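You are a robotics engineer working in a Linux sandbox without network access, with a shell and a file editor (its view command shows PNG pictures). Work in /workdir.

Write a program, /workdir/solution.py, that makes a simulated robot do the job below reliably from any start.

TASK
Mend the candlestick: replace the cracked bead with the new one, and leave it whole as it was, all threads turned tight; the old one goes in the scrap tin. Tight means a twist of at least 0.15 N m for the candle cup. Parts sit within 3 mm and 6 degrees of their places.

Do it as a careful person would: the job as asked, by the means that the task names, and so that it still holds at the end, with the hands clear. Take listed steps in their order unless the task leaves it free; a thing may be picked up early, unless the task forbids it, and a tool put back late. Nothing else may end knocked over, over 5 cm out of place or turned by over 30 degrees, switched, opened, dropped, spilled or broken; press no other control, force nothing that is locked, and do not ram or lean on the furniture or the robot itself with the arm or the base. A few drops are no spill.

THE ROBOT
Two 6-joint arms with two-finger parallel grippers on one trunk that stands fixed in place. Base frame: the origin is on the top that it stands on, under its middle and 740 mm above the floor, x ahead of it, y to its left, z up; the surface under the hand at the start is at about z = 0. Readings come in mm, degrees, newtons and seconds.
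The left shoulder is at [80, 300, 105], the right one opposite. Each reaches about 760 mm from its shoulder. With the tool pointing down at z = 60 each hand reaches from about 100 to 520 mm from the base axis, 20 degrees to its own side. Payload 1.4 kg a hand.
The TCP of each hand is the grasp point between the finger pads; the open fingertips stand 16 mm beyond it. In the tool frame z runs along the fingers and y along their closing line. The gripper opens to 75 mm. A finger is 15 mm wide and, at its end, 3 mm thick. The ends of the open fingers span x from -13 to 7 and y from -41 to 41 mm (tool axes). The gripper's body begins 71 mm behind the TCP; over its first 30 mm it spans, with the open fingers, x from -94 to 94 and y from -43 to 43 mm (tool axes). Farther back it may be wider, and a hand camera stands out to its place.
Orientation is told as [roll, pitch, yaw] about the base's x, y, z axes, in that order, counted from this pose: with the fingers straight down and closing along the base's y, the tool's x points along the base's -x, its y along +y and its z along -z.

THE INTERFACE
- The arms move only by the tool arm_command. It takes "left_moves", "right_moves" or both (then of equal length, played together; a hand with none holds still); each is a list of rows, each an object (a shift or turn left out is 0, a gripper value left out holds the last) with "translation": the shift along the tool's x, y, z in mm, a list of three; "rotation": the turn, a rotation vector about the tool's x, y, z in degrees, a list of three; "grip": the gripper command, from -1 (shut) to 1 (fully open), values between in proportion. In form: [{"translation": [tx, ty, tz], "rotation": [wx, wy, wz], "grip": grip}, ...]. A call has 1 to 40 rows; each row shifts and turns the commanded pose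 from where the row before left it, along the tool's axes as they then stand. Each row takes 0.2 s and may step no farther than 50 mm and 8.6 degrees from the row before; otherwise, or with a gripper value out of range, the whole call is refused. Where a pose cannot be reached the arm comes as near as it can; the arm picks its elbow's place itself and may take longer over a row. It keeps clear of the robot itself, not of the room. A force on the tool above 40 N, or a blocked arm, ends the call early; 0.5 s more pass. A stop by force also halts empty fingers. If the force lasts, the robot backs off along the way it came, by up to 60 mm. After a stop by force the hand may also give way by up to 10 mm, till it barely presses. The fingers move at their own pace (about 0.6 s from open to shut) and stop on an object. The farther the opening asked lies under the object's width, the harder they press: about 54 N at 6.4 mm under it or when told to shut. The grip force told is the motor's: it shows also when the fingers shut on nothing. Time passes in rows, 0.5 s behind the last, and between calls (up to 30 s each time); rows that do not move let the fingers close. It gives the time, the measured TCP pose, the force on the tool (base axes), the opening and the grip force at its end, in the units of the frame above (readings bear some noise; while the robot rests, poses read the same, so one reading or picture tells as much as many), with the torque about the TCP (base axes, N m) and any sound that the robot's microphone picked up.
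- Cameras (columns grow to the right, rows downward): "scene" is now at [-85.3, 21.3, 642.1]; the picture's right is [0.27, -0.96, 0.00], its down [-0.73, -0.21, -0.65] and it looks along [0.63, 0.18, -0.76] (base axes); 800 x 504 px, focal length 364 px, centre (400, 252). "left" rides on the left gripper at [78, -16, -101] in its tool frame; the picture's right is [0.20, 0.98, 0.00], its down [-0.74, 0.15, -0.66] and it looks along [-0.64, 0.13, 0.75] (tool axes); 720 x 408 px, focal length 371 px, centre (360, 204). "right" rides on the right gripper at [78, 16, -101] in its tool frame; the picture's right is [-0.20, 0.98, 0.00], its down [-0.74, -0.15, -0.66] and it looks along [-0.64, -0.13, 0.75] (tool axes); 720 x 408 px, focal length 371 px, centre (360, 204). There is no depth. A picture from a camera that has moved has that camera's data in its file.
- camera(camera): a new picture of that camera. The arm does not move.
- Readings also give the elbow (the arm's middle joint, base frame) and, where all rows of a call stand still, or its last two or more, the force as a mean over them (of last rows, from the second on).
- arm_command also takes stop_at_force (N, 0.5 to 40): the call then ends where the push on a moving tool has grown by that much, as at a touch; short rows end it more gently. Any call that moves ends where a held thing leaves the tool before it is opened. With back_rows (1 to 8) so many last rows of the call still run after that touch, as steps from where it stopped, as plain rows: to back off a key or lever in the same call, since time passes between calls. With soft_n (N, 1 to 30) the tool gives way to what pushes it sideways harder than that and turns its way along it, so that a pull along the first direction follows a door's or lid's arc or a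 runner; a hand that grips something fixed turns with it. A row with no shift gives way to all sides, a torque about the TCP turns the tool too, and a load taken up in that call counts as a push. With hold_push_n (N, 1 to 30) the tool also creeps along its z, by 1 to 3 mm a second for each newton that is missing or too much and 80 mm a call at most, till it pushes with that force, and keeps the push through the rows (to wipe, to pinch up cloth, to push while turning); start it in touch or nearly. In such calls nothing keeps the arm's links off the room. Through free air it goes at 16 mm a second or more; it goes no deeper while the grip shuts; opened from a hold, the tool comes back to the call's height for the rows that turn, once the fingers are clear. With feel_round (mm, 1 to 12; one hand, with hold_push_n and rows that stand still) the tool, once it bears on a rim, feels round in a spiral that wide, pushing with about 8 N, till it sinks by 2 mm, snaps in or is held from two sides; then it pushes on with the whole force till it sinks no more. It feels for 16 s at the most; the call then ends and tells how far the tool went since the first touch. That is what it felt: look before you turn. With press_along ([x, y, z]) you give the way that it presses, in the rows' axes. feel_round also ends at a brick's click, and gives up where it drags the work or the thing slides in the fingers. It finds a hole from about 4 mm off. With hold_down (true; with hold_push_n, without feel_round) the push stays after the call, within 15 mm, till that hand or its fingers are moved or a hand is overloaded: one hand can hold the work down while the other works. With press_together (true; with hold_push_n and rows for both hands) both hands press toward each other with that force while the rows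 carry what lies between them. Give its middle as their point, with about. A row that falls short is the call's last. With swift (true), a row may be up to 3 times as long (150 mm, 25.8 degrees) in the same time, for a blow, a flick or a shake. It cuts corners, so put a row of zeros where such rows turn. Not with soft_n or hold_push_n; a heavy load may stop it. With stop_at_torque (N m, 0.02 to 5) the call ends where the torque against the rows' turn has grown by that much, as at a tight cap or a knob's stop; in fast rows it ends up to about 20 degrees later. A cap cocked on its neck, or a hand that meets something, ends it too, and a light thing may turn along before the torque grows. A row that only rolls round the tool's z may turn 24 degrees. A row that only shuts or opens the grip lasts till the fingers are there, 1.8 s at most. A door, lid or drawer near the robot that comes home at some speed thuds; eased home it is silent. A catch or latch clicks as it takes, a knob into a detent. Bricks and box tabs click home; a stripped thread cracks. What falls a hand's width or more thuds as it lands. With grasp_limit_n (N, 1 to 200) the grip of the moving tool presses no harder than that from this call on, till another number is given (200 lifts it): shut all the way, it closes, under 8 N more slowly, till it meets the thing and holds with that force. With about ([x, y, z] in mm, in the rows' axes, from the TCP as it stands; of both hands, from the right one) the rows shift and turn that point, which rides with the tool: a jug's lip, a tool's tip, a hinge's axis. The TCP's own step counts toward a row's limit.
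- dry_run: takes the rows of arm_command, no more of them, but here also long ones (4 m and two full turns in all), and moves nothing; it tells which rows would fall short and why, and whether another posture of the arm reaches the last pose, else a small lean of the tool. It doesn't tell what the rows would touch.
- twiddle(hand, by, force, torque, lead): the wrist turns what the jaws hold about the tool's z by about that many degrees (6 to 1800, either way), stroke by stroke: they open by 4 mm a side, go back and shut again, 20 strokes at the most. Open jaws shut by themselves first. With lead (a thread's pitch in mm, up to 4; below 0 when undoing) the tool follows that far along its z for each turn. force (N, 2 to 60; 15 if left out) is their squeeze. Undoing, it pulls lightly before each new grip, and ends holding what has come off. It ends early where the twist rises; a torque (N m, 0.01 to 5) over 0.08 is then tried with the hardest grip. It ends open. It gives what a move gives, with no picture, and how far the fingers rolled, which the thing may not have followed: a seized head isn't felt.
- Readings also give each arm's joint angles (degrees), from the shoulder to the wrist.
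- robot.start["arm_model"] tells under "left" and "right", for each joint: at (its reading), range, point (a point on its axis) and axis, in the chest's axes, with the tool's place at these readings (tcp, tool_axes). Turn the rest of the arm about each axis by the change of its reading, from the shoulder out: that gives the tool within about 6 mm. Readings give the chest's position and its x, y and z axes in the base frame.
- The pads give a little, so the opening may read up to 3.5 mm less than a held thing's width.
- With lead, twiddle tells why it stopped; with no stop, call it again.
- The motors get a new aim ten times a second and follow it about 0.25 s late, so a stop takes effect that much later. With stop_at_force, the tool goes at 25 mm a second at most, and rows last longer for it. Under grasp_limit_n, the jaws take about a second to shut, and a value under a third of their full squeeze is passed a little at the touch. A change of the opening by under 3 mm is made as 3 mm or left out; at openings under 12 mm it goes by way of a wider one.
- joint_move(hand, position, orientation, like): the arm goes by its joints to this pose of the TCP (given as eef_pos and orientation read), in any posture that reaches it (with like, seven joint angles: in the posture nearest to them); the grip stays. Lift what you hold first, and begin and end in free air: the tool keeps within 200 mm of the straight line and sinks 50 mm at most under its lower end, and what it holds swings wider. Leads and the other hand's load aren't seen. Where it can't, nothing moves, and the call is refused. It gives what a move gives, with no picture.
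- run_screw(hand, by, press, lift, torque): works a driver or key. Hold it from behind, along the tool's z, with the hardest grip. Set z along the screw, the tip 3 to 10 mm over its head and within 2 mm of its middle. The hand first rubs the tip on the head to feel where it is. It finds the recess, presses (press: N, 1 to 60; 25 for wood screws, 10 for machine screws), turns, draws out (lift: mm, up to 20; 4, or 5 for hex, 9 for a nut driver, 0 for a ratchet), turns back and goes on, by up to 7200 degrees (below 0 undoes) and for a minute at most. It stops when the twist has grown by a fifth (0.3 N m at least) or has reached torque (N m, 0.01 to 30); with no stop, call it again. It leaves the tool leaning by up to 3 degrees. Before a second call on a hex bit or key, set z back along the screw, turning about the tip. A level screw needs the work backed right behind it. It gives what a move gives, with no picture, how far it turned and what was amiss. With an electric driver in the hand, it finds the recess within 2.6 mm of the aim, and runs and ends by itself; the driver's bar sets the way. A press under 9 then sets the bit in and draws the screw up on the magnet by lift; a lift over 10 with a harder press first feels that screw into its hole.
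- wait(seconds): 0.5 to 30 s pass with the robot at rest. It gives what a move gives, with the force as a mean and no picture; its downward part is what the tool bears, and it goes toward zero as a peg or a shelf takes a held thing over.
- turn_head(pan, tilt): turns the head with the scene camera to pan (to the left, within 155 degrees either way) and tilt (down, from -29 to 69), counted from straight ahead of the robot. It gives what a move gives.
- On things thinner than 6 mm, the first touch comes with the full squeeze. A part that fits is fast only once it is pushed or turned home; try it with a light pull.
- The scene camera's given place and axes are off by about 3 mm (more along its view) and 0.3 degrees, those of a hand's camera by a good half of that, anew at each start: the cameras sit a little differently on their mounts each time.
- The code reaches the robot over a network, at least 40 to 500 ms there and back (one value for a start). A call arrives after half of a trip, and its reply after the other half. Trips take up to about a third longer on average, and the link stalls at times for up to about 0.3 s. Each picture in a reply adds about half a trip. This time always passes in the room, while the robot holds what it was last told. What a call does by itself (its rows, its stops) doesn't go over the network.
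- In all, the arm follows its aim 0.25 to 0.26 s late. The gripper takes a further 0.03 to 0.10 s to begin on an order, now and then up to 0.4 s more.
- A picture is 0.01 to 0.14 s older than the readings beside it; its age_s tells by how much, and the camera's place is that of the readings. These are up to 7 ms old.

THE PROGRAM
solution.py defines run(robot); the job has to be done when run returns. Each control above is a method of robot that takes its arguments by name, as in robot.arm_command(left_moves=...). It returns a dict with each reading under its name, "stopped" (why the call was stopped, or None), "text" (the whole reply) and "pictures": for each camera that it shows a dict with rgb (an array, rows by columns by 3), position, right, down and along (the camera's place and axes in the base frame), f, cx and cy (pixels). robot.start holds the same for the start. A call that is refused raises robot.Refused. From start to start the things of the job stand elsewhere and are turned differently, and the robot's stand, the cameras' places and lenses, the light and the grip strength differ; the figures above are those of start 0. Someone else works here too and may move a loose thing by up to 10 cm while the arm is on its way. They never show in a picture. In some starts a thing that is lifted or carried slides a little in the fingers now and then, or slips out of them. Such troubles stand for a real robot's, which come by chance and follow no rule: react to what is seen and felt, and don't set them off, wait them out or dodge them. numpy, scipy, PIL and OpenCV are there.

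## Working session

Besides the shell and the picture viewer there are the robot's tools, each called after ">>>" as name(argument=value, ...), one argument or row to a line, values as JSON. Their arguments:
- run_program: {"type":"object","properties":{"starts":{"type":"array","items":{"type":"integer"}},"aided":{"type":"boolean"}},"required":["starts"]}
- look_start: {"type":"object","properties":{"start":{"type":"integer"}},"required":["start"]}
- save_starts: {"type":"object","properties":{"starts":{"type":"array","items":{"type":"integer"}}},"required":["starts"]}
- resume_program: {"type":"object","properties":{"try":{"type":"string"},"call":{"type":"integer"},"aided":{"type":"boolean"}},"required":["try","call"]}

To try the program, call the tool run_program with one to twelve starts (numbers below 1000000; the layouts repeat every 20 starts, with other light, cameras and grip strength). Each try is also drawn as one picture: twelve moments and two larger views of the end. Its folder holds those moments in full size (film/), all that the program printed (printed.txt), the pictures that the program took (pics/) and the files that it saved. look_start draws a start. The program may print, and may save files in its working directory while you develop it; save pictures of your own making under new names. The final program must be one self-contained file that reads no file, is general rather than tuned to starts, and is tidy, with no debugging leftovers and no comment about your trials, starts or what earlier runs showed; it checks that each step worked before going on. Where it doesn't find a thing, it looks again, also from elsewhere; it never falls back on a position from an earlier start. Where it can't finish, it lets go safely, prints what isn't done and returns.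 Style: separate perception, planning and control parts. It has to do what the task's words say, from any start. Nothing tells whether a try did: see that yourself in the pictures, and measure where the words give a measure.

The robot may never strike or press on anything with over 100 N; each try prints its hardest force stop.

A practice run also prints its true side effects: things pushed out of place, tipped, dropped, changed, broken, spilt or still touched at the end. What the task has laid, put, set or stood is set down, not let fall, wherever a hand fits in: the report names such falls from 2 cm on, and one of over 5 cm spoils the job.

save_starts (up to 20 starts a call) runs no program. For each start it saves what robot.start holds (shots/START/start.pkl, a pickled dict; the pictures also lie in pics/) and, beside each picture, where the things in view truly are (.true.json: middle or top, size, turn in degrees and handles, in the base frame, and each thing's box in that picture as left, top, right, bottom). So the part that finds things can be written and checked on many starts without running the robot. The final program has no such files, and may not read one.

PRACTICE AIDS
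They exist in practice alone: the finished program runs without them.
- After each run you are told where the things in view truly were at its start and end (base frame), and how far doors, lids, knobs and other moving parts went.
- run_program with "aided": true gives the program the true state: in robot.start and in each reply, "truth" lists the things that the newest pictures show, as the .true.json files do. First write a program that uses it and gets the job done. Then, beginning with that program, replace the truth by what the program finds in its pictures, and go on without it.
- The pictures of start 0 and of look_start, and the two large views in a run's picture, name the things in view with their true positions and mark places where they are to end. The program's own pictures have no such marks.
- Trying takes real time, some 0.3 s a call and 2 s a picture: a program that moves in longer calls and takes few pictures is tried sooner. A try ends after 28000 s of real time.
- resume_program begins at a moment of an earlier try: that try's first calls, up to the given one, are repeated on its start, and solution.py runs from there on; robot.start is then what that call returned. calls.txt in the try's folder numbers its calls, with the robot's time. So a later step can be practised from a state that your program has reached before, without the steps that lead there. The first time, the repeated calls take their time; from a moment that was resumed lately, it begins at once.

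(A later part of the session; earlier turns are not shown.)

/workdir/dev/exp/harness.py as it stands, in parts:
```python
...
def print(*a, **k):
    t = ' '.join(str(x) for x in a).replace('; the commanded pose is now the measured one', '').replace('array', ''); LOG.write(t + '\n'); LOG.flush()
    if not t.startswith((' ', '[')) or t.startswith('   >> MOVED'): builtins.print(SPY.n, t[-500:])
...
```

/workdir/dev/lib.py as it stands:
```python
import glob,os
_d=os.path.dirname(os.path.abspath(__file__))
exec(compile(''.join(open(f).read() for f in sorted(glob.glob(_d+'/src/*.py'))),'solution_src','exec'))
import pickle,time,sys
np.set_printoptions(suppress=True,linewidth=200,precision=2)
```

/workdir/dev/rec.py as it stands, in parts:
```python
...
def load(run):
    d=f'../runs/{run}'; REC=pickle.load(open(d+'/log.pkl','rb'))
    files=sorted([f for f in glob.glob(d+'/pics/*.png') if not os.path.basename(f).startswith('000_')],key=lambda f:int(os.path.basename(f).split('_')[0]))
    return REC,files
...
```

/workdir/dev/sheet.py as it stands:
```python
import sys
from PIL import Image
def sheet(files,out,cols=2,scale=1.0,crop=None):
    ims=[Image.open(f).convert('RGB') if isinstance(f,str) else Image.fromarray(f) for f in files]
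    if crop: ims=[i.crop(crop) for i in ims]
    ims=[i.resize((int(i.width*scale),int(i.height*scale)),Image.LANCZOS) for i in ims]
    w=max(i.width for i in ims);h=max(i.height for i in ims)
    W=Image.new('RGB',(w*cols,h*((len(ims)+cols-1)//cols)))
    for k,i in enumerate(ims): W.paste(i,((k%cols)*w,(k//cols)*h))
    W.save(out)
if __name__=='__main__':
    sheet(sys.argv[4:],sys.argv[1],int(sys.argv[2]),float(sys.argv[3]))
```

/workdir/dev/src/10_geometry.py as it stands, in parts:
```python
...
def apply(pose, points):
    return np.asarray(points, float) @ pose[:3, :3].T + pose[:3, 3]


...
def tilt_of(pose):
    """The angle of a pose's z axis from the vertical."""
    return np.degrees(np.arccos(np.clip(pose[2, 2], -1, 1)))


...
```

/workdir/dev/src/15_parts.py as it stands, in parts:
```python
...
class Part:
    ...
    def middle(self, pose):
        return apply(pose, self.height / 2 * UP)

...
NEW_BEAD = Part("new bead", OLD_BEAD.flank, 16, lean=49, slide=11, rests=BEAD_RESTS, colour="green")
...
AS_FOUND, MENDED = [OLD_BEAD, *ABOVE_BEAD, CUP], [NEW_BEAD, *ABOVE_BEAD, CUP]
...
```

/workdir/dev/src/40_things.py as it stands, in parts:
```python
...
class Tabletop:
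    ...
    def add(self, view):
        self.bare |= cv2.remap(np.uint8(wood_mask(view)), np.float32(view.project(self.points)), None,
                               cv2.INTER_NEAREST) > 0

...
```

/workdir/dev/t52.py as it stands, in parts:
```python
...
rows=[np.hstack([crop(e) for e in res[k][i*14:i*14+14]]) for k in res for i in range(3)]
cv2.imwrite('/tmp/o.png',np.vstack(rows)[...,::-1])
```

```bash
cd /workdir/dev; cat rec.py st.py; cd ../runs/046_start51; awk '/^\[525 /{p=1} p' log.txt | grep -v "lying.* 0\.[01][0-9] at" | cut -c1-180 | head -70
```

```text
from lib import *
from sheet import sheet
from PIL import Image
def load(run):
    d=f'../runs/{run}'; REC=pickle.load(open(d+'/log.pkl','rb'))
    files=sorted([f for f in glob.glob(d+'/pics/*.png') if not os.path.basename(f).startswith('000_')],key=lambda f:int(os.path.basename(f).split('_')[0]))
    return REC,files
def edges_of(files,v):
    n,pose,f,c,mask,truth=v; rgb=np.array(Image.open(files[n-1]).convert('RGB'))
    view=View(dict(rgb=rgb,f=f,cx=c[0]+.5,cy=c[1]+.5),pose); view.truth=truth; view.n=n
    return Edges(view,np.unpackbits(mask)[:rgb.shape[0]*rgb.shape[1]].reshape(rgb.shape[:2])>0)
def overlay(e,shapes,crop=None,zoom=1):
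    im=e.view.rgb.copy(); im[e.hidden]=(im[e.hidden]*0.8+[0,0,40]).astype(np.uint8)
    im=cv2.resize(im,None,fx=zoom,fy=zoom,interpolation=cv2.INTER_CUBIC)
    for prof,P,col in shapes:
        pts,_=outline(prof,apply(inverse(P),e.view.origin),2.0)
        for p in (e.view.project(apply(P,pts))+.5)*zoom-.5:
            if np.abs(p).max()<5000: cv2.circle(im,tuple(int(round(x)) for x in p),0 if zoom<2 else 1,col,-1)
    if crop:
        c,w,h=crop; x,y=(e.view.project(c)*zoom).astype(int); im=cv2.copyMakeBorder(im,999,999,999,999,cv2.BORDER_CONSTANT)[y+999-h*zoom//2:y+999+h*zoom//2,x+999-w*zoom//2:x+999+w*zoom//2].copy()
    cv2.putText(im,str(e.view.n),(3,14),0,.5,(255,255,0)); return im
from sim import *
PARTS = {p.name: p for p in AS_FOUND + [NEW_BEAD]}
def _rich(x):
    if isinstance(x, tuple) and x[:1] == ('PART',): return PARTS[x[1]]
    if isinstance(x, tuple) and x[:1] == ('BOX',): return Box(**x[1])
    if isinstance(x, list): return [_rich(v) for v in x]
    if isinstance(x, dict): return {_rich(k): _rich(v) for k, v in x.items()}
    return x
def state(run,call):
    old=pickle.load(open(f'../runs/{run}/log.pkl','rb')); R,M=world(int(run.split('start')[1]))
    for n,o in dict(M=M,S=M.scout,lay=M.layout,T=M.layout.tabletop,L=M.left,R=M.right,KL=M.left.model,KR=M.right.model).items(): vars(o).update(_rich(old['states'][call][n]))
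    for a in M.arms:
        P=a.model.chain(a.goal)[0]; R.P[a.side]=a.aim=P; R.r[a.side+'_eef_pos']=P[:3,3]; R.r[a.side+'_orientation']=Rotation.from_matrix(P[:3,:3]@FINGERS_DOWN).as_euler('xyz',degrees=True); a.reply=R.r
    return R,M
[525 1318s] recover
   locate_stick #[129, 130] 0.38 at [184.6  67.8   2.3] d [-2.7 -4.3  2.3] | candlestick foot err [-15.4  -0.2   2.3] t0 y-67.0
[532 1344s] find lower collar
[532 1344s] finds_on_rod lower collar
   locate_stick #[131, 132] 0.37 at [184.9  67.9   2. ] d [0.3 0.2 2. ] | candlestick foot err [-15.1  -0.1   2. ] t0 y-67.0
   -> False
[538 1354s] find_on_table lower collar 
   changed 27 133 [([ 296., -124.]), ([329., 444.]), ([261., 154.]), ([337., 203.]), ([373.,  53.]), ([345.,  51.]), ([280., 508.]), ([-86., 583.]), ([241., 293.]), ([506., 641.]),
   changed 28 140 [([ 296., -124.]), ([256., 155.]), ([337., 205.]), ([345.,  51.]), ([280., 508.]), ([514., 674.]), ([244., 290.]), ([192., 116.]), ([339., 458.]), ([155.,  27.]),
   changed 29 143 [([ 296., -124.]), ([329., 444.]), ([261., 154.]), ([337., 203.]), ([-87., 512.]), ([345.,  53.]), ([372.,  60.]), ([-87., 590.]), ([280., 510.]), ([ 588., -235.]
   lying lower collar tilt 75 h 90 (0.5s) #[144, 145] 0.27 at [-126.   510.4   21.1] d [-9.1 -1.1 15.1] | silver collar err [-429.    -5.8   16.7] t0 y84.0
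   lying lower collar tilt 105 h -90 (0.5s) #[144, 145] 0.27 at [-135.1  522.3   12.6] d [-9.2  6.1 -4.1] | silver collar err [-438.1   -5.5    5. ] t0 y84.0
   lying drip pan tilt 75 h 90 (0.9s) #[144, 145] 0.21 at [-133.4  499.9   31.7] d [ -7.4 -16.3  15.8] | silver collar err [-436.4  -15.5   27.5] t0 y84.0
   confirm_part #[146] 0.25 at [-133.5  505.5   21.1] d [-7.5 -4.9  0. ] | silver collar err [-436.5  -10.7   16.7] t0 y84.0
Trouble: the jaws missed the lower collar.
[579 1482s] recover
   locate_stick #[147, 148] 0.38 at [184.8  68.1   2.5] d [-0.2  0.2  2.5] | candlestick foot err [-15.2   0.1   2.5] t0 y-67.0
[589 1510s] take_from_table lower collar
   lying lower collar tilt 75 h 90 (0.5s) #[149, 150] 0.27 at [-133.2  514.    11.5] d [ 0.3  2.6 -5.2] | silver collar err [-436.2   -2.2    7.1] t0 y84.0
Trouble: the lower collar is not where it was.
[595 1527s] recover
   locate_stick #[151, 152] 0.38 at [184.9  68.4   2.7] d [0.2 0.3 2.7] | candlestick foot err [-15.1   0.4   2.7] t0 y-67.0
[602 1550s] find lower collar
[602 1550s] finds_on_rod lower collar
   locate_stick #[153, 154] 0.37 at [184.9  67.9   1.8] d [ 0.  -0.5  1.8] | candlestick foot err [-15.1  -0.1   1.8] t0 y-67.0
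   -> False
[608 1560s] find_on_table lower collar 
   changed 27 155 [([ 296., -124.]), ([329., 444.]), ([261., 154.]), ([337., 203.]), ([361., 218.]), ([370.,  51.]), ([345.,  51.]), ([-85., 592.]), ([280., 508.]), ([-89., 523.]),
   lying lower collar tilt 75 h 90 (0.6s) #[160, 161] 0.28 at [-130.2  514.8   21. ] d [-11.1  -8.1  15. ] | silver collar err [-433.2   -1.4   16.5] t0 y84.0
   changed 28 162 [([ 296., -124.]), ([256., 155.]), ([337., 205.]), ([345.,  49.]), ([280., 508.]), ([244., 290.]), ([192., 116.]), ([339., 458.]), ([155.,  27.]), ([180.,  20.]),
   changed 29 167 [([ 296., -124.]), ([329., 444.]), ([337., 203.]), ([261., 154.]), ([-88., 591.]), ([345.,  53.]), ([372.,  60.]), ([280., 510.]), ([246., 288.]), ([498., 645.]),
   lying lower collar tilt 90 h 135 (0.8s) #[170, 171] 0.38 at [258.7 117.5  12.9] d [ 12.8 -10.3   6.9] | silver collar err [-15.5  -1.3  -1.1] t90 y45.0
   lying lower collar tilt 90 h -45 (0.8s) #[170, 171] 0.38 at [250.1 126.2  13.1] d [-25.8  -1.7   7.1] | silver collar err [-15.6  -1.1  -0.9] t90 y45.0
   lying lower collar tilt 90 h -45 (1.2s) #[170, 171] 0.42 at [249.9 125.9  13.1] d [-4.5  3.9  6. ] | silver collar err [-15.9  -1.4  -0.9] t90 y45.0
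   lying candle cup tilt 69 h 130 (1.3s) #[170, 171] 0.23 at [273.5  97.7  -1.2] d [ 19.1 -24.2   4.4] | silver collar err [ -7.8 -11.9  -8.5] t90 y45.0
   lying drip pan tilt 25 h -15 (1.7s) #[170, 171] 0.21 at [253.  140.5  -1.8] d [-1.4 18.5 -8.2] | silver collar err [-14.3  16.7  -9.7] t90 y45.0
   lying baluster tilt 74 h 160 (1.1s) #[170, 171] 0.26 at [277.2 114.3   6.6] d [22.8 -7.6 13.5] | silver collar err [-10.9  -2.1  -1.9] t90 y45.0
   confirm_part #[172] 0.46 at [254.7 128.3  11. ] d [ 4.5  2.1 -2.1] | silver collar err [-11.1   1.1  -3. ] t90 y45.0
   width -0.3000000000000007
[660 1728s] park right lower collar
   confirm_part #[173] 0.67 at [ 299.2 -319.9    0. ] d [0.1 0.4 0. ] | silver collar err [-11.8   0.1   0. ] t180 y-44.0
[669 1754s] take_from_table lower collar
   lying lower collar tilt 0 h 0 (0.8s) #[174, 175] 0.51 at [ 299.9 -319.8   -4.6] d [ 0.7  0.1 -4.6] | silver collar err [-11.1   0.2  -4.6] t180 y-44.0
   confirm_part #[176] 0.51 at [ 300.  -319.9   -3.8] d [ 0.1 -0.1  0.8] | silver collar err [-11.    0.1  -3.8] t180 y-44.0
   width -1.1000000000000014
[682 1787s] thread_on right lower collar
Trouble: the left hand has no clear way.
[683 1792s] recover
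   locate_stick #[177, 178] 0.37 at [184.8  68.1   2.8] d [-0.2  0.2  2.8] | candlestick foot err [-15.2   0.1   2.8] t0 y-67.0
[690 1822s] thread_on right lower collar
   find_rod #[179] 0.44 at [189.2  66.2  -0.3] d [ 0.   0.  -3.1] | candlestick foot err [-10.8  -1.8  -0.3] t0 y-67.0
   find_rod #[180] 0.44 at [189.1  66.1   1.6] d [-0.1 -0.1 -1.2] | candlestick foot err [-10.9  -1.9   1.6] t0 y-67.0
   find_in_jaws #[180] 0.25 at [183.6  66.3 183.3] d [-0.6 -1.9  3.1] | silver collar err [-11.4  -0.7   0.3] t179 y-12.0
   find_in_jaws #[179] 0.26 at [184.7  65.8 183.8] d [ 1.1 -0.5  0.5] | silver collar err [-10.3  -1.2   0.8] t179 y-12.0
   offset [-5.  -0.1 11.7] ('true', ([-5., -1.]), np.float64(13.0), 179) hold [-0.6 -0.6  4.5]
   find_rod #[181] 0.40 at [189.5  66.1  -0.8] d [ 0.   0.  -3.6] | candlestick foot err [-10.5  -1.9  -0.8] t0 y-67.0
   find_rod #[182] 0.46 at [189.5  66.1   1.2] d [ 0.   0.  -1.6] | candlestick foot err [-10.5  -1.9   1.2] t0 y-67.0
   find_in_jaws #[182] 0.28 at [189.3  65.7 179.5] d [-0.1 -0.2 -1. ] | silver collar err [-9.7 -1.3 -0.5] t179 y-12.0
   find_in_jaws #[181] 0.27 at [189.5  65.6 179.7] d [ 0.2 -0.1  0.2] | silver collar err [-9.5 -2.4 -0.3] t179 y-12.0
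   offset [-0.1 -0.4  8.3] ('true', ([-1., -1.]), np.float64(10.0), 179) hold [-0.9 -0.7  3.9]
[701 1841s] _feel_for_hole right  lower collar
   feel [-106.8   54.4  -18.6] goal [-108.    53.2] [-0.4, -0.5, -0.3] None
   feel [-106.8   54.4  -18.7] goal [-108.    53.2] [-0.2, -0.9, 0.7] None
   passes 1 [-0.3 -0.2 -9.5]
   find_rod #[183] 0.42 at [189.   66.3  -1.7] d [ 0.   0.  -4.5] | candlestick foot err [-11.   -1.7  -1.7] t0 y-67.0
   find_rod #[184] 0.53 at [189.   66.3  -1.7] d [ 0.   0.  -4.5] | candlestick foot err [-11.   -1.7  -1.7] t0 y-67.0
   find_in_jaws #[184] 0.24 at [188.9  66.8 160. ] d [ 0.2  0.7 -1.3] | silver collar err [-11.1  -1.1   0. ] t180 y-12.0
   find_in_jaws #[183] 0.26 at [189.5  66.5 159.7] d [ 0.6 -0.3 -0.4] | silver collar err [-10.5  -1.4  -0.3] t180 y-12.0
   offset [ 0.2  0.4 -8.3] ('true', ([0., 0.]), np.float64(-10.0), 180) hold [-3.7 -1.   2.1]
Trouble: the left hand has no clear way.
```

```bash
cd /workdir/dev; cat > t58.py <<'P'
from rec import *
# t58 RUN n n n : plain pictures side by side
REC,files=load(sys.argv[1]); ims=[]
for n in map(int,sys.argv[2:]):
    im=np.array(Image.open(files[n-1]).convert('RGB')); o=np.zeros((504,800,3),np.uint8); o[:im.shape[0],:im.shape[1]]=im; cv2.putText(o,str(n),(3,14),0,.5,(255,255,0)); ims.append(o)
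cv2.imwrite('/tmp/o.png',np.vstack([np.hstack((ims+[ims[0]*0])[i:i+2]) for i in range(0,len(ims),2)])[...,::-1])
P
./py t58.py 046_start51 27 133 144 170; cp /tmp/o.png /tmp/o1.png; ./py t58.py 046_start48 35 36 37 211
```

```text
(no output)
```

View /tmp/o1.png

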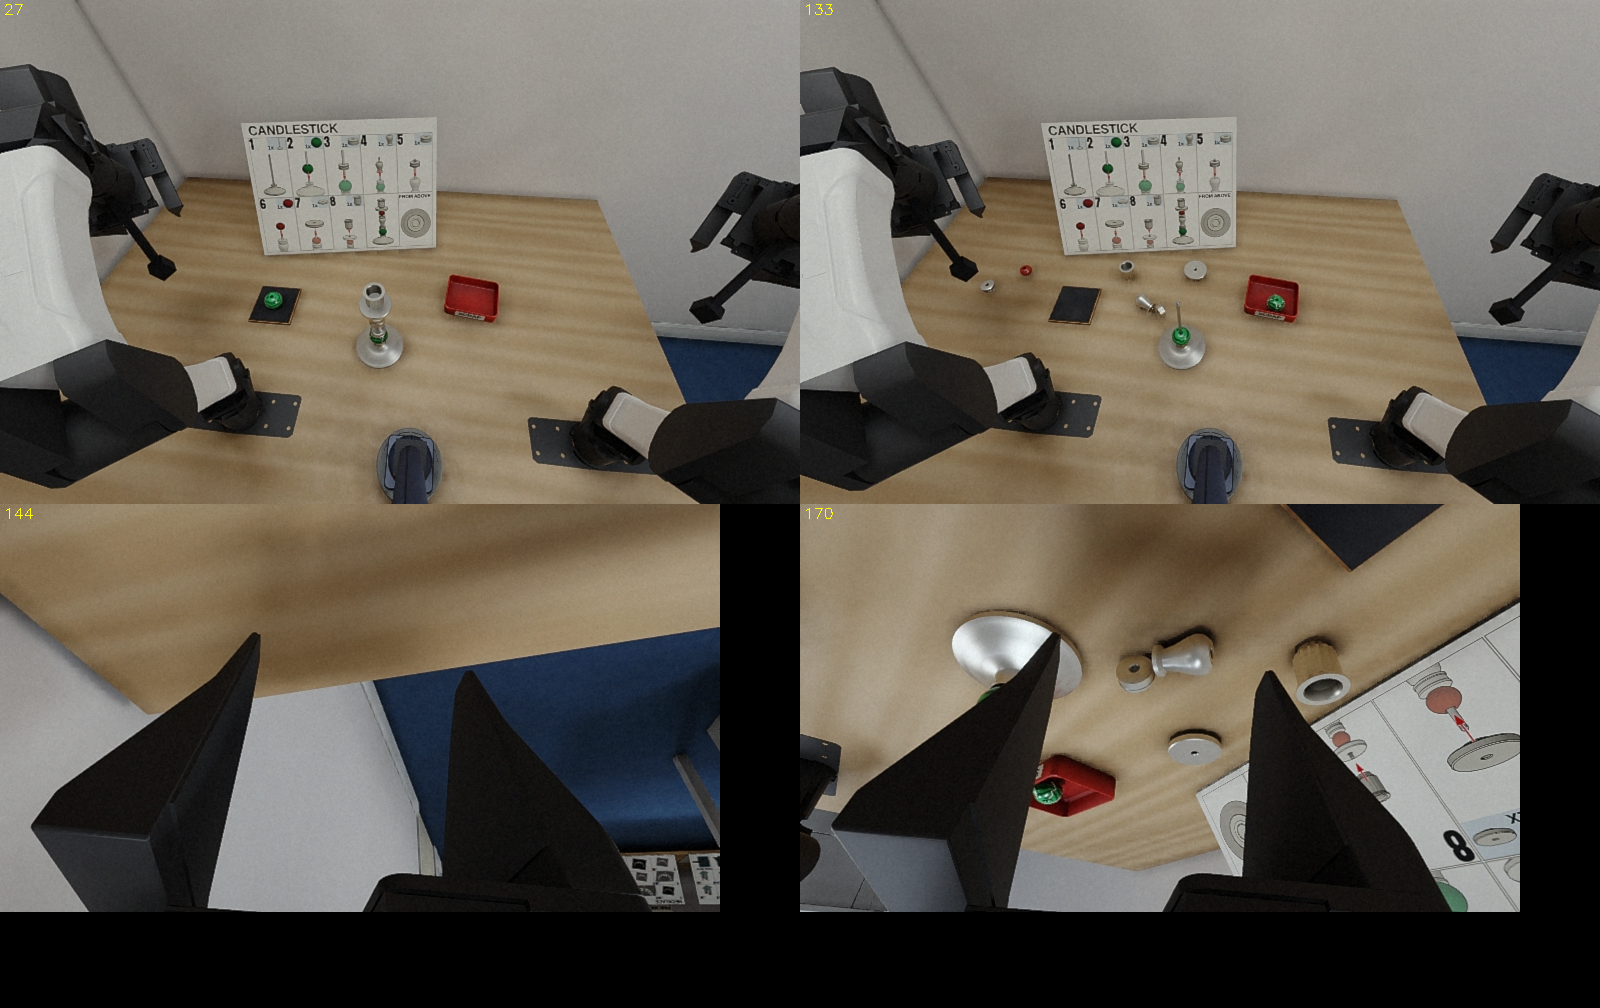

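View /tmp/o.png

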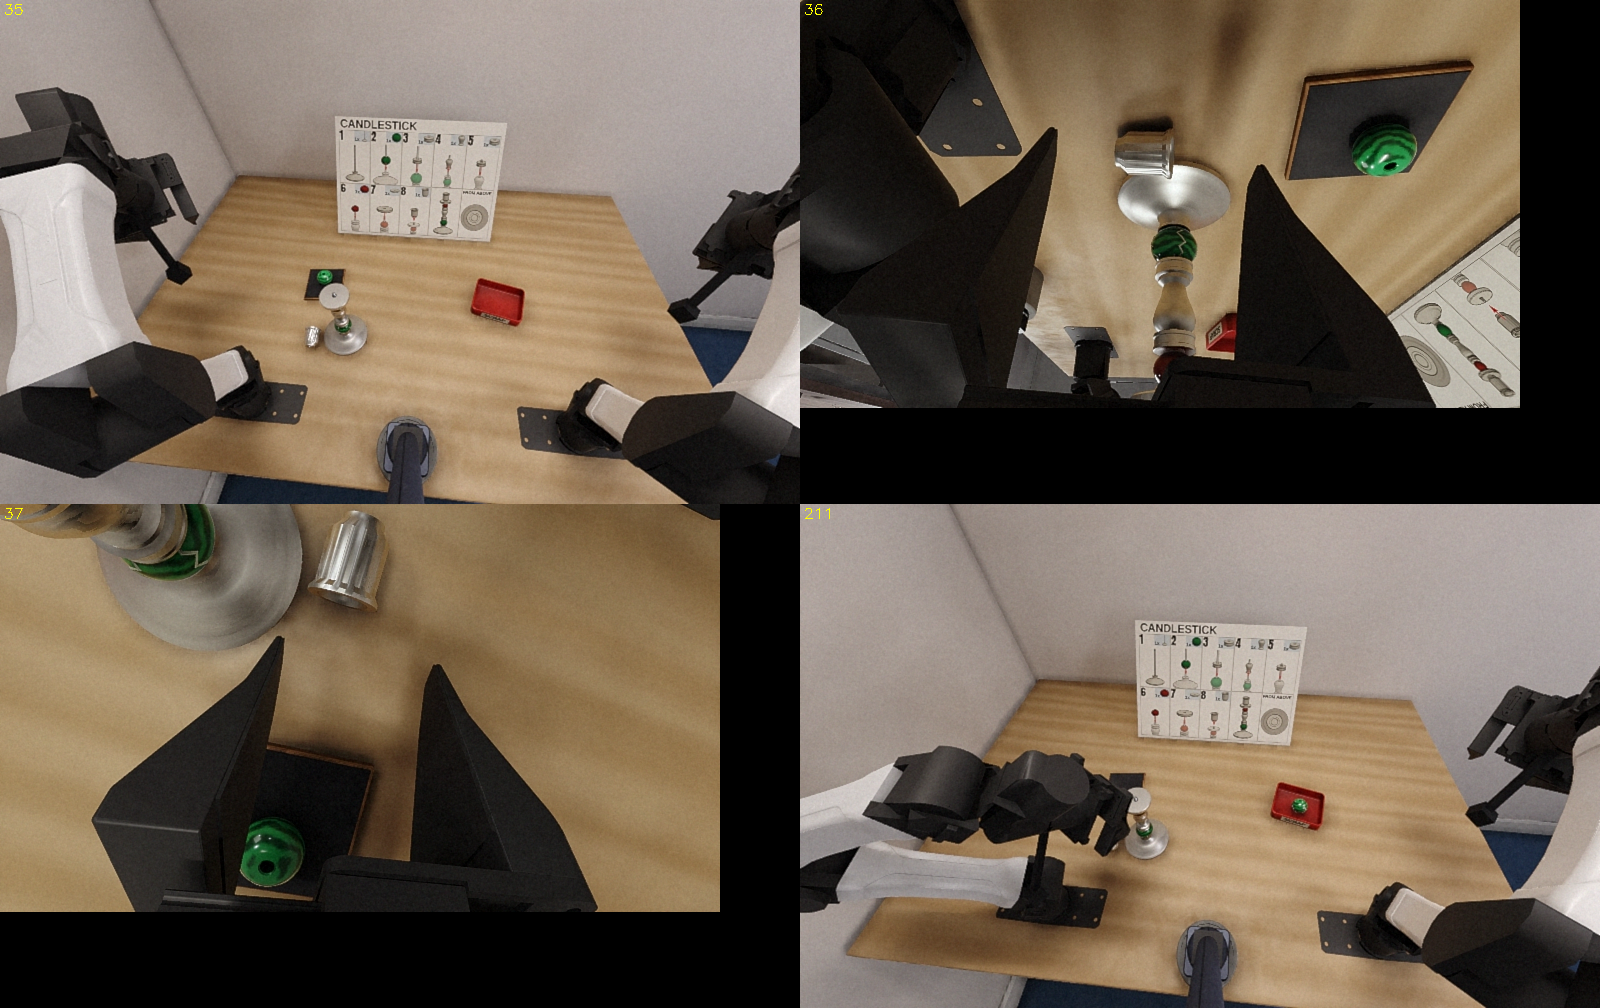

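```bash
cd /workdir/runs/046_start49; awk '/^\[224 /{p=1} p' log.txt | grep -v "lying.* 0\.[01][0-9] at\|find_rod\|find_in_jaws\|feel\|locate_stick\|recover\|offset\|passes\|confirm_stick" | cut -c1-170 | head -130
```

```text
[229 468s] find upper collar
[229 468s] finds_on_rod upper collar
   -> False
[234 477s] find_on_table upper collar 
   changed 27 52 [([112., 279.]), ([348., -38.]), ([347., 235.]), ([306.,  89.]), ([285., 173.]), ([ 365., -646.]), ([ 484., -644.]), ([153., 140.]), ([ 284., -229.]), ([
   lying upper collar tilt 0 h 0 (0.4s) #[53] 0.22 at [106.6 287.6  -0.1] d [-5.5  9.  -6.1] | candle cup err [-12.4   3.6  -9.1] t85 y-143.0
   lying upper collar tilt 0 h 0 (0.2s) #[53] 0.23 at [103.8 289.6  -1.9] d [-38.3  11.1  -7.9] | candle cup err [-15.2   5.6 -10.9] t85 y-143.0
   lying upper collar tilt 0 h 0 (0.1s) #[53] 0.23 at [103.  291.   -2.6] d [  5.9 -13.5  -8.6] | candle cup err [-16.    7.  -11.6] t85 y-143.0
   lying upper collar tilt 0 h 0 (0.1s) #[53] 0.23 at [102.4 291.1  -3. ] d [20.2 12.6 -9. ] | candle cup err [-16.6   7.1 -12. ] t85 y-143.0
   lying upper collar tilt 0 h 0 (0.2s) #[53] 0.23 at [ 96.7 297.4  -7. ] d [-30.4  44.8 -13. ] | candle cup err [-22.3  13.4 -16. ] t85 y-143.0
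   lying upper collar tilt 100 h -10 (0.6s) #[54, 55] 0.25 at [267.8 117.1  14.8] d [-22.8   1.9   8.8] | silver collar err [ 9.6 -5.9 -0.3] t180 y-60.0
   lying upper collar tilt 0 h 0 (0.7s) #[54, 55] 0.53 at [256.8 116.7  11.1] d [-16.8   0.5   3.4] | silver collar err [-7.2 -5.3  3.1] t180 y-60.0
   lying drip pan tilt 20 h 0 (1.2s) #[54, 55] 0.32 at [261.4 107.    3.4] d [-12.2  -9.1  -3.6] | silver collar err [ -0.3 -15.   -4.2] t180 y-60.0
   confirm_part #[56] 0.14 at [275.2 113.1  10.8] d [ 7.3 -4.  -4. ] | silver collar err [17.  -9.9 -4.3] t180 y-60.0
Trouble: the upper collar is not where it was.
[252 548s] find upper collar
[252 548s] finds_on_rod upper collar
   -> False
[257 557s] find_on_table upper collar 
   changed 27 63 [([112., 279.]), ([348., -38.]), ([347., 235.]), ([308.,  90.]), ([285., 173.]), ([ 467., -673.]), ([ 368., -647.]), ([ 484., -644.]), ([153., 140.]), ([
   lying upper collar tilt 0 h 0 (0.4s) #[64] 0.22 at [105.9 286.9  -0.5] d [-6.3  8.4 -6.5] | candle cup err [-13.1   2.9  -9.5] t85 y-143.0
   lying upper collar tilt 0 h 0 (0.2s) #[64] 0.23 at [103.7 289.1  -1.9] d [-38.5  10.6  -7.9] | candle cup err [-15.3   5.1 -10.9] t85 y-143.0
   lying upper collar tilt 0 h 0 (0.2s) #[64] 0.24 at [102.1 290.6  -2.6] d [  5.  -13.9  -8.6] | candle cup err [-16.9   6.6 -11.6] t85 y-143.0
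   lying upper collar tilt 75 h 155 (0.4s) #[64] 0.24 at [114.3 275.1  13.5] d [32.1 -3.5  7.5] | candle cup err [-10.   -6.5   0. ] t85 y-143.0
   lying upper collar tilt 0 h 0 (0.2s) #[64] 0.24 at [100.3 292.6  -4. ] d [-26.8  40.1 -10. ] | candle cup err [-18.7   8.6 -13. ] t85 y-143.0
   lying upper collar tilt 80 h 100 (0.7s) #[65, 66] 0.27 at [313.6  94.1  12.6] d [ -9.7 -21.6   6.6] | new bead err [ 13.6 -38.1  -8.4] t0 y-67.0
   lying upper collar tilt 80 h 100 (0.7s) #[65, 66] 0.35 at [263.9  82.3  21.9] d [-14.5  -7.3  15.9] | silver collar err [ -1.1 -33.8   9. ] t180 y-60.0
   lying candle cup tilt 0 h 0 (0.6s) #[65, 66] 0.21 at [258.1  87.5   9.4] d [-4.8 -0.6  5.2] | silver collar err [ -5.9 -34.5  14.1] t180 y-60.0
   lying drip pan tilt 20 h -5 (1.4s) #[65, 66] 0.29 at [260.2 110.2   1.1] d [ -2.7  22.  -15.2] | silver collar err [ -1.5 -12.   -6.6] t180 y-60.0
   changed 28 69 [([115., 273.]), ([348., -38.]), ([347., 235.]), ([409., 211.]), ([576., 217.]), ([306.,  89.]), ([282., 172.]), ([481., 304.]), ([157., 140.]), ([ 487.,
   lying upper collar tilt 80 h 170 (0.9s) #[70, 71] 0.25 at [374.  233.   10.9] d [26.8 -2.   4.9] | drip pan err [ -9.8 -19.    4.9] t0 y-50.0
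   lying upper collar tilt 80 h 170 (0.6s) #[70, 71] 0.25 at [374.4 233.   10.7] d [-2.9 -2.1  4.7] | drip pan err [ -9.5 -19.    4.7] t0 y-50.0
   lying upper collar tilt 100 h -130 (0.5s) #[70, 71] 0.21 at [347.2 231.6  29.5] d [-15.1  22.6  23.5] | drip pan err [-34.6 -25.9  21.4] t0 y-50.0
   lying upper collar tilt 105 h -10 (0.8s) #[70, 71] 0.25 at [362.3 235.2  13.9] d [-6.3  1.2  8.2] | drip pan err [-10.  -18.8   5.4] t0 y-50.0
   lying candle cup tilt 79 h -45 (1.0s) #[70, 71] 0.21 at [342.8 261.3   9.6] d [-25.8  27.3  16.6] | drip pan err [-22.2  -4.7   6.1] t0 y-50.0
   lying drip pan tilt 0 h 0 (1.3s) #[70, 71] 0.68 at [370.4 245.7  -0.8] d [ 1.9 11.8 -5.7] | drip pan err [-7.6 -7.3 -1. ] t0 y-50.0
   changed 29 74 [([112., 279.]), ([348., -38.]), ([350., 236.]), ([285., 173.]), ([ 411., -218.]), ([306.,  89.]), ([ 482., -317.]), ([ 538., -635.]), ([155., 140.])]
   lying upper collar tilt 90 h -80 (0.4s) #[79, 80] 0.27 at [296.5  88.3   6.7] d [-3.5 17.7  0.7] | silver collar err [ 33.5 -39.6  -7.3] t180 y-60.0
   confirm_part #[81] 0.28 at [301.4  88.9   6.7] d [4.9 0.6 0. ] | silver collar err [ 38.4 -39.   -7.3] t180 y-60.0
Trouble: the jaws missed the upper collar.
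[322 743s] take_from_rod
   width -1.4000000000000021
[330 762s] park left baluster
   confirm_part #[85] 0.31 at [357.  342.2   2.9] d [-0.1  0.5  2.9] | silver baluster err [-13.  -10.8   2.9] t0 y-14.0
[340 778s] take_from_rod
   width -1.6999999999999993
[348 800s] park left lower collar
   confirm_part #[87] 0.47 at [ 313.2 -108.     2.9] d [-1.2 -0.9  2.9] | silver collar err [-9.8 -4.   2.9] t0 y-70.0
[356 812s] take_from_rod
   width -1.6000000000000014
[370 857s] put_in_tin right cracked bead
[377 873s] finds_in_tin
   box (110, 90, 28) [ 322.3 -241.     0. ] 84 (([-9.7, -4. ]), np.float64(0.0))
   -> True
[379 873s] take_from_table new bead
   lying new bead tilt 0 h 0 (1.2s) #[94, 95] 0.54 at [292.3 130.8   9.2] d [-2.1 -2.6  1.2] | new bead err [-6.7 -8.2  1.2] t0 y-67.0
   confirm_part #[96] 0.47 at [292.8 130.9   9. ] d [ 0.5  0.1 -0.1] | new bead err [-6.2 -8.1  1. ] t0 y-67.0
   width -1.6000000000000014
[393 900s] thread_on left new bead
[414 943s] take_from_table lower collar
   lying lower collar tilt 0 h 0 (0.5s) #[104, 105] 0.51 at [ 315.5 -111.6    0.5] d [ 2.4 -3.6 -2.3] | silver collar err [-7.5 -7.6  0.5] t0 y-70.0
   confirm_part #[106] 0.09 at [ 307.5 -117.6    9.5] d [-8. -6.  9.] | silver collar err [-90.5  34.4   9.5] t0 y-77.0
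Trouble: the lower collar is not where it was.
[427 974s] find lower collar
[427 974s] finds_on_rod lower collar
   -> False
[431 980s] find_on_table lower collar 
   changed 27 113 [([ 314., -249.]), ([112., 279.]), ([348., -38.]), ([347., 237.]), ([ 382., -157.]), ([368., 350.]), ([288., 171.]), ([329., 104.]), ([ 368., -647.]), (
   lying lower collar tilt 105 h 165 (0.5s) #[114] 0.23 at [117.9 275.1  16.6] d [ 5.8 -3.4 10.6] | candle cup err [-6.7 -7.4  0.1] t85 y-143.0
   lying lower collar tilt 95 h 150 (0.2s) #[114] 0.25 at [114.9 281.8  14.5] d [-27.2   3.3   8.5] | candle cup err [-9.3  0.8 -1. ] t85 y-143.0
   lying lower collar tilt 95 h 120 (0.3s) #[114] 0.22 at [115.  274.5  18.3] d [-12.1 -30.   12.3] | candle cup err [-7.  -4.3  2.7] t85 y-143.0
   lying lower collar tilt 75 h -15 (0.3s) #[114] 0.23 at [106.8 278.1  13.5] d [  9.7 -26.4   7.5] | candle cup err [-6.6 -7.4  0.1] t85 y-143.0
   lying lower collar tilt 95 h 40 (0.3s) #[114] 0.41 at [ 17.7 341.3  13.1] d [-64.5  62.8   7.1] | candle cup err [-96.8  61.2  -2.5] t85 y-143.0
   lying lower collar tilt 105 h 165 (0.3s) #[114] 0.23 at [117.2 275.8  16.2] d [20.1 23.3 10.2] | candle cup err [-7.4 -6.7 -0.4] t85 y-143.0
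   lying lower collar tilt 105 h 165 (0.3s) #[114] 0.23 at [118.  275.1  16.6] d [-9.1 22.6 10.6] | candle cup err [-6.6 -7.4  0.1] t85 y-143.0
   lying lower collar tilt 90 h 40 (0.4s) #[114] 0.41 at [-25.3 396.7  14. ] d [-47.5  51.5   7.5] | candle cup err [-139.7  116.5   -1. ] t85 y-143.0
   lying candle cup tilt 0 h 0 (0.3s) #[114] 0.24 at [-18.9 379.    3.3] d [-41.2  33.8   9.5] | candle cup err [-137.9   95.     7. ] t85 y-143.0
   lying baluster tilt 94 h 30 (0.4s) #[114] 0.26 at [-41.5 426.5  17.3] d [-63.8  81.3  24.8] | candle cup err [-143.3  152.5    0.9] t85 y-143.0
Trouble: the hands have no room at the lower collar.
[447 1037s] take_from_table lower collar
   lying lower collar tilt 0 h 0 (0.3s) #[117] 0.39 at [ 33.8 350.1  -1.9] d [11.5  5.  -8.5] | candle cup err [-85.2  66.1 -10.9] t85 y-143.0
Trouble: the hands have no room at the lower collar.
[454 1056s] take_from_table lower collar
   lying lower collar tilt 85 h -5 (0.4s) #[120] 0.57 at [ 19.2 340.8  11.1] d [-14.6  -9.3  13. ] | candle cup err [-93.9  56.3  -3.4] t85 y-143.0
Trouble: the hands have no room at the lower collar.
[461 1076s] take_from_table lower collar
   lying lower collar tilt 0 h 0 (0.3s) #[123] 0.26 at [ 33.1 325.   -3.5] d [  7.9 -15.3  -9.1] | candle cup err [-85.9  41.  -12.5] t85 y-143.0
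Trouble: the lower collar is not where it was.
[468 1094s] find lower collar
[468 1094s] finds_on_rod lower collar
   -> False
[473 1103s] find_on_table lower collar 
   changed 27 128 [([ 314., -249.]), ([112., 279.]), ([348., -38.]), ([347., 237.]), ([ 382., -157.]), ([368., 350.]), ([ 478., -647.]), ([288., 171.]), ([329., 104.]), (
   lying lower collar tilt 95 h 165 (0.6s) #[129] 0.22 at [117.4 276.1  14.5] d [ 5.3 -2.4  8.5] | candle cup err [-7.4 -6.3 -1. ] t85 y-143.0
   lying lower collar tilt 75 h 95 (0.4s) #[129] 0.21 at [110.8 277.3  13.1] d [-31.3  -1.2   7.1] | candle cup err [-8.7 -0.9 -0.4] t85 y-143.0
   lying lower collar tilt 105 h 165 (0.4s) #[129] 0.24 at [119.  273.1  17.6] d [ -8.2 -31.4  11.6] | candle cup err [-5.6 -9.4  1.1] t85 y-143.0
   lying lower collar tilt 80 h -15 (0.4s) #[129] 0.23 at [106.3 278.6  13.8] d [  9.1 -25.9   7.8] | candle cup err [-7.  -7.  -0.2] t85 y-143.0
   lying lower collar tilt 90 h 40 (0.3s) #[129] 0.39 at [ 11.  351.2  17.4] d [-71.2  72.7  11.4] | candle cup err [-103.4   71.     2.4] t85 y-143.0
   lying lower collar tilt 105 h 165 (0.3s) #[129] 0.25 at [117.9 274.8  16.6] d [20.8 22.3 10.6] | candle cup err [-6.7 -7.7  0.1] t85 y-143.0
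   lying lower collar tilt 105 h 165 (0.3s) #[129] 0.24 at [118.7 273.8  17.1] d [-8.4 21.3 11.1] | candle cup err [-5.9 -8.7  0.6] t85 y-143.0
   lying lower collar tilt 0 h 0 (0.9s) #[130, 131] 0.54 at [ 388.2 -158.1    1.2] d [ 6.5 -1.4 -4.8] | silver collar err [-9.8 -6.1  1.2] t0 y-77.0
   lying lower collar tilt 0 h 0 (0.5s) #[130, 131] 0.54 at [ 388.7 -158.1    0.7] d [-22.9  -1.4  -5.3] | silver collar err [-9.3 -6.1  0.7] t0 y-77.0
   lying lower collar tilt 0 h 0 (0.7s) #[130, 131] 0.54 at [ 388.2 -158.5    1.2] d [-0.5 -0.4  0.5] | silver collar err [-9.8 -6.5  1.2] t0 y-77.0
   lying baluster tilt 0 h 0 (0.7s) #[130, 131] 0.20 at [ 388.8 -159.4  -15.9] d [ 0.1 -1.3 -2.6] | silver collar err [-9.2 -7.4 -1.9] t0 y-77.0
   confirm_part #[132] 0.50 at [ 389.7 -157.2    0.4] d [ 1.   0.9 -0.2] | silver collar err [-8.3 -5.2  0.4] t0 y-77.0
   width -1.3999999999999986
[496 1171s] thread_on left lower collar
[512 1205s] take_from_table baluster
   lying baluster tilt 0 h 0 (1.0s) #[138, 139] 0.43 at [363.8 344.4  -1.1] d [ 6.9  2.1 -3.9] | silver baluster err [-6.2 -8.6 -1.1] t0 y-14.0
   confirm_part #[140] 0.47 at [363.8 344.4  -1.2] d [ 0.   0.  -0.1] | silver baluster err [-6.2 -8.6 -1.2] t0 y-14.0
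   width -1.6999999999999993
[527 1232s] thread_on left baluster
[543 1273s] take_from_table upper collar
Trouble: the upper collar is not where it was.
[554 1303s] find upper collar
[554 1303s] finds_on_rod upper collar
   -> False
[558 1309s] find_on_table upper collar 
   lying upper collar tilt 105 h -165 (0.5s) #[152, 153] 0.21 at [239.5 163.7  29.6] d [-30.5  13.4  23.6] | silver collar err [-27.1  47.2  14. ] t180 y-63.0
   changed 27 154 [([ 314., -249.]), ([112., 279.]), ([348., -38.]), ([347., 235.]), ([ 368., -645.]), ([288., 171.]), ([329., 107.]), ([292.,  90.]), ([ 491., -645.]), (
   lying upper collar tilt 0 h 0 (0.4s) #[155] 0.23 at [107.1 285.6   0.4] d [-5.   7.  -5.6] | candle cup err [-11.9   1.6  -8.6] t85 y-143.0
   lying upper collar tilt 0 h 0 (0.2s) #[155] 0.24 at [104.7 287.9  -1.4] d [-37.5   9.3  -7.4] | candle cup err [-14.3   3.9 -10.4] t85 y-143.0
   lying upper collar tilt 75 h 105 (0.4s) #[155] 0.20 at [108.9 275.5  12.6] d [-18.3 -29.    6.6] | candle cup err [-11.6  -2.9  -0.8] t85 y-143.0
   lying upper collar tilt 0 h 0 (0.2s) #[155] 0.24 at [102.1 290.4  -3.1] d [  5.  -14.1  -9.1] | candle cup err [-16.9   6.4 -12.1] t85 y-143.0
   lying upper collar tilt 0 h 0 (0.2s) #[155] 0.24 at [103.4 289.4  -2.2] d [21.3 10.8 -8.2] | candle cup err [-15.6   5.4 -11.2] t85 y-143.0
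   lying upper collar tilt 0 h 0 (0.2s) #[155] 0.23 at [ 97.8 294.7  -6.2] d [-29.3  42.1 -12.2] | candle cup err [-21.2  10.7 -15.2] t85 y-143.0
   changed 28 160 [([ 314., -249.]), ([115., 273.]), ([348., -38.]), ([347., 235.]), ([ 365., -644.]), ([288., 171.]), ([329., 107.]), ([580., 218.]), ([157., 142.]), ([2
   changed 29 161 [([ 314., -249.]), ([112., 279.]), ([348., -38.]), ([350., 236.]), ([ 414., -211.]), ([ 482., -312.]), ([288., 171.]), ([329., 107.]), ([141., 137.]), (
   lying upper collar tilt 90 h 105 (0.5s) #[164, 165] 0.33 at [ 530.8 -298.7    9.9] d [19.2 12.8  3.9] | cracked bead err [211.3 -54.9  -8.1] t0 y178.0
   lying upper collar tilt 90 h -75 (0.4s) #[164, 165] 0.34 at [ 528.1 -287.5    7.2] d [31.4 -2.   1.2] | cracked bead err [211.6 -55.3 -10.8] t0 y178.0
```

```bash
cd /workdir/runs; for d in 0[34]*; do [ -f $d/log.txt ] && echo "$d $(grep -c 'lying ' $d/log.txt) $(grep -c 'find_on_table' $d/log.txt) $(grep -c -E '^(DROP|SLIP)' $d/log.txt)"; done | awk '$3>0' | tr '\n' ';'; echo; grep -h -E "^(DROP|SLIP)" 0[34]*/log.txt | cut -c1-140 | grep SLIP; du -sh /workdir/runs; df -h /workdir | tail -1
```

```text
040_start24 0 2 0;040_start30 0 4 0;041_start31 0 1 0;042_start34 0 1 0;042_start35 0 8 1;042_start36 0 11 1;043_start40 10 2 2;043_start41 23 2 2;043_start42 189 15 2;044_start36 23 1 4;044_start42 19 1 0;045_start45 83 5 4;045_start46 38 3 3;045_start47 124 8 5;045_start48 55 3 3;045_start49 127 15 1;045_start50 231 9 3;046_start45 34 3 3;046_start47 45 4 6;046_start48 387 12 3;046_start49 189 6 2;046_start51 265 5 3;046_start52 42 3 3;
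SLIP ['cracked bead'] [259.7, 432.6, 262.5] [([166.0, -318.0, 17.0], 129)]
SLIP ['silver baluster'] [148.7, 13.5, 133.2] [([108.0, 2.0, 20.0], 121)]
SLIP ['silver collar'] [258.1, 544.1, 35.1] [([297.0, 155.0, 70.0], 0), ([221.0, 502.0, 6.0], 0)]
SLIP ['candle cup'] [435.5, 278.3, 70.5] [([439.0, 276.0, 19.0], 0)]
SLIP ['new bead'] [272.2, 219.9, 63.5] [([271.0, 209.0, 22.0], 0)]
SLIP ['candle cup'] [304.0, 75.0, 177.8] [([272.0, 96.0, 16.0], 84)]
SLIP ['new bead'] [364.6, 80.3, 62.9] [([365.0, 85.0, 14.0], 0)]
SLIP ['silver collar'] [454.8, 460.2, 164.0] [([419.0, 510.0, 6.0], 0), ([400.0, 529.0, 6.0], 0)]
SLIP [] [141.1, -24.9, 31.5] []
SLIP [] [138.5, -20.3, 30.3] []
SLIP [] [134.0, -7.6, 31.4] []
SLIP [] [133.0, -6.3, 31.3] []
SLIP ['new bead'] [306.5, 314.4, 62.6] [([313.0, 304.0, 22.0], 0)]
SLIP ['new bead'] [144.8, 264.5, 62.8] [([156.0, 337.0, 18.0], 64)]
SLIP ['silver baluster'] [368.5, -142.6, 68.8] [([377.0, -132.0, 23.0], 175)]
SLIP ['silver collar'] [311.5, 114.1, 162.4] [([318.0, 118.0, 70.0], 0), ([318.0, 118.0, 122.0], 0)]
SLIP ['silver collar'] [309.3, 116.4, 161.3] [([317.0, 118.0, 70.0], 0), ([303.0, 509.0, 6.0], 0)]
SLIP ['drip pan'] [361.0, 270.8, 161.5] [([370.0, 226.0, 11.0], 170)]
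5.4G	/workdir/runs
/dev/vda        252G  7.1G   75G   9% /
```

```bash
cd /workdir/dev; cat lib.py | head -20; cat > t59.py <<'P'
"""Collects the distinct logged fits of lying parts, with a truth label."""
from rec import *
PARTS = {p.name: p for p in AS_FOUND + [NEW_BEAD]}
TRUE = {'lower collar': 'silver collar', 'upper collar': 'silver collar', 'baluster': 'silver baluster', 'red bead': 'jasper bead'}
out=[]
for d in sorted(glob.glob('../runs/04[3-9]*')+glob.glob('../runs/05*')):
    run=os.path.basename(d)
    if not os.path.exists(d+'/log.pkl'): continue
    REC,files=load(run); seen=set()
    off=np.median([apply(f['pose'],[0,0,85])-f['truth']['centre'] for f in REC['fits'] if f['who'] in('locate_stick','confirm_stick') and f['truth']] or [[0,0,0]],axis=0)
    for f in REC['fits']:
        if not f['who'].startswith('lying') or not isinstance(f['tilt'],str) or f['tilt'] not in PARTS: continue
        part=PARTS[f['tilt']]; mid=part.middle(f['pose']); key=(f['views'][0][0],part.name,tuple((mid/5).round()))
        if key in seen or f['score']<0.2: continue
        seen.add(key); ts=[t for v in f['views'] for t in v[5] if 'centre' in t and t['name']==TRUE.get(part.name,part.name)]
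        t=min(ts,key=lambda t:np.linalg.norm(mid-off-t['centre']),default=None); err=t and np.linalg.norm(mid-off-t['centre']); dt=t and abs(tilt_of(f['pose'])-t['tilt'])
        if t and 'collar' in part.name or 'bead' in part.name and t: dt=min(dt,abs(180-tilt_of(f['pose'])-t['tilt']))
        al=[t for v in f['views'] for t in v[5] if 'centre' in t and t['name'] not in('black bead pad','scrap tin','candlestick leaflet')]
        near=min([np.linalg.norm((mid-off-t['centre'])[:2]) for t in al]+[999])
        label='true' if t and err<9 and dt<22 else 'near' if near<32 else 'false'
        out.append(dict(run=run,part=part.name,pose=f['pose'],score=f['score'],views=f['views'],files=[files[v[0]-1] for v in f['views']],label=label,truth=t,off=off))
pickle.dump(out,open('/tmp/fits.pkl','wb'))
import collections; print(collections.Counter((o['label'],len(o['views'])) for o in out))
P
./py t59.py
```

```text
import glob,os
_d=os.path.dirname(os.path.abspath(__file__))
exec(compile(''.join(open(f).read() for f in sorted(glob.glob(_d+'/src/*.py'))),'solution_src','exec'))
import pickle,time,sys
np.set_printoptions(suppress=True,linewidth=200,precision=2)
Counter({('true', 2): 265, ('false', 1): 89, ('near', 1): 73, ('near', 2): 52, ('false', 2): 50, ('true', 1): 25})
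```

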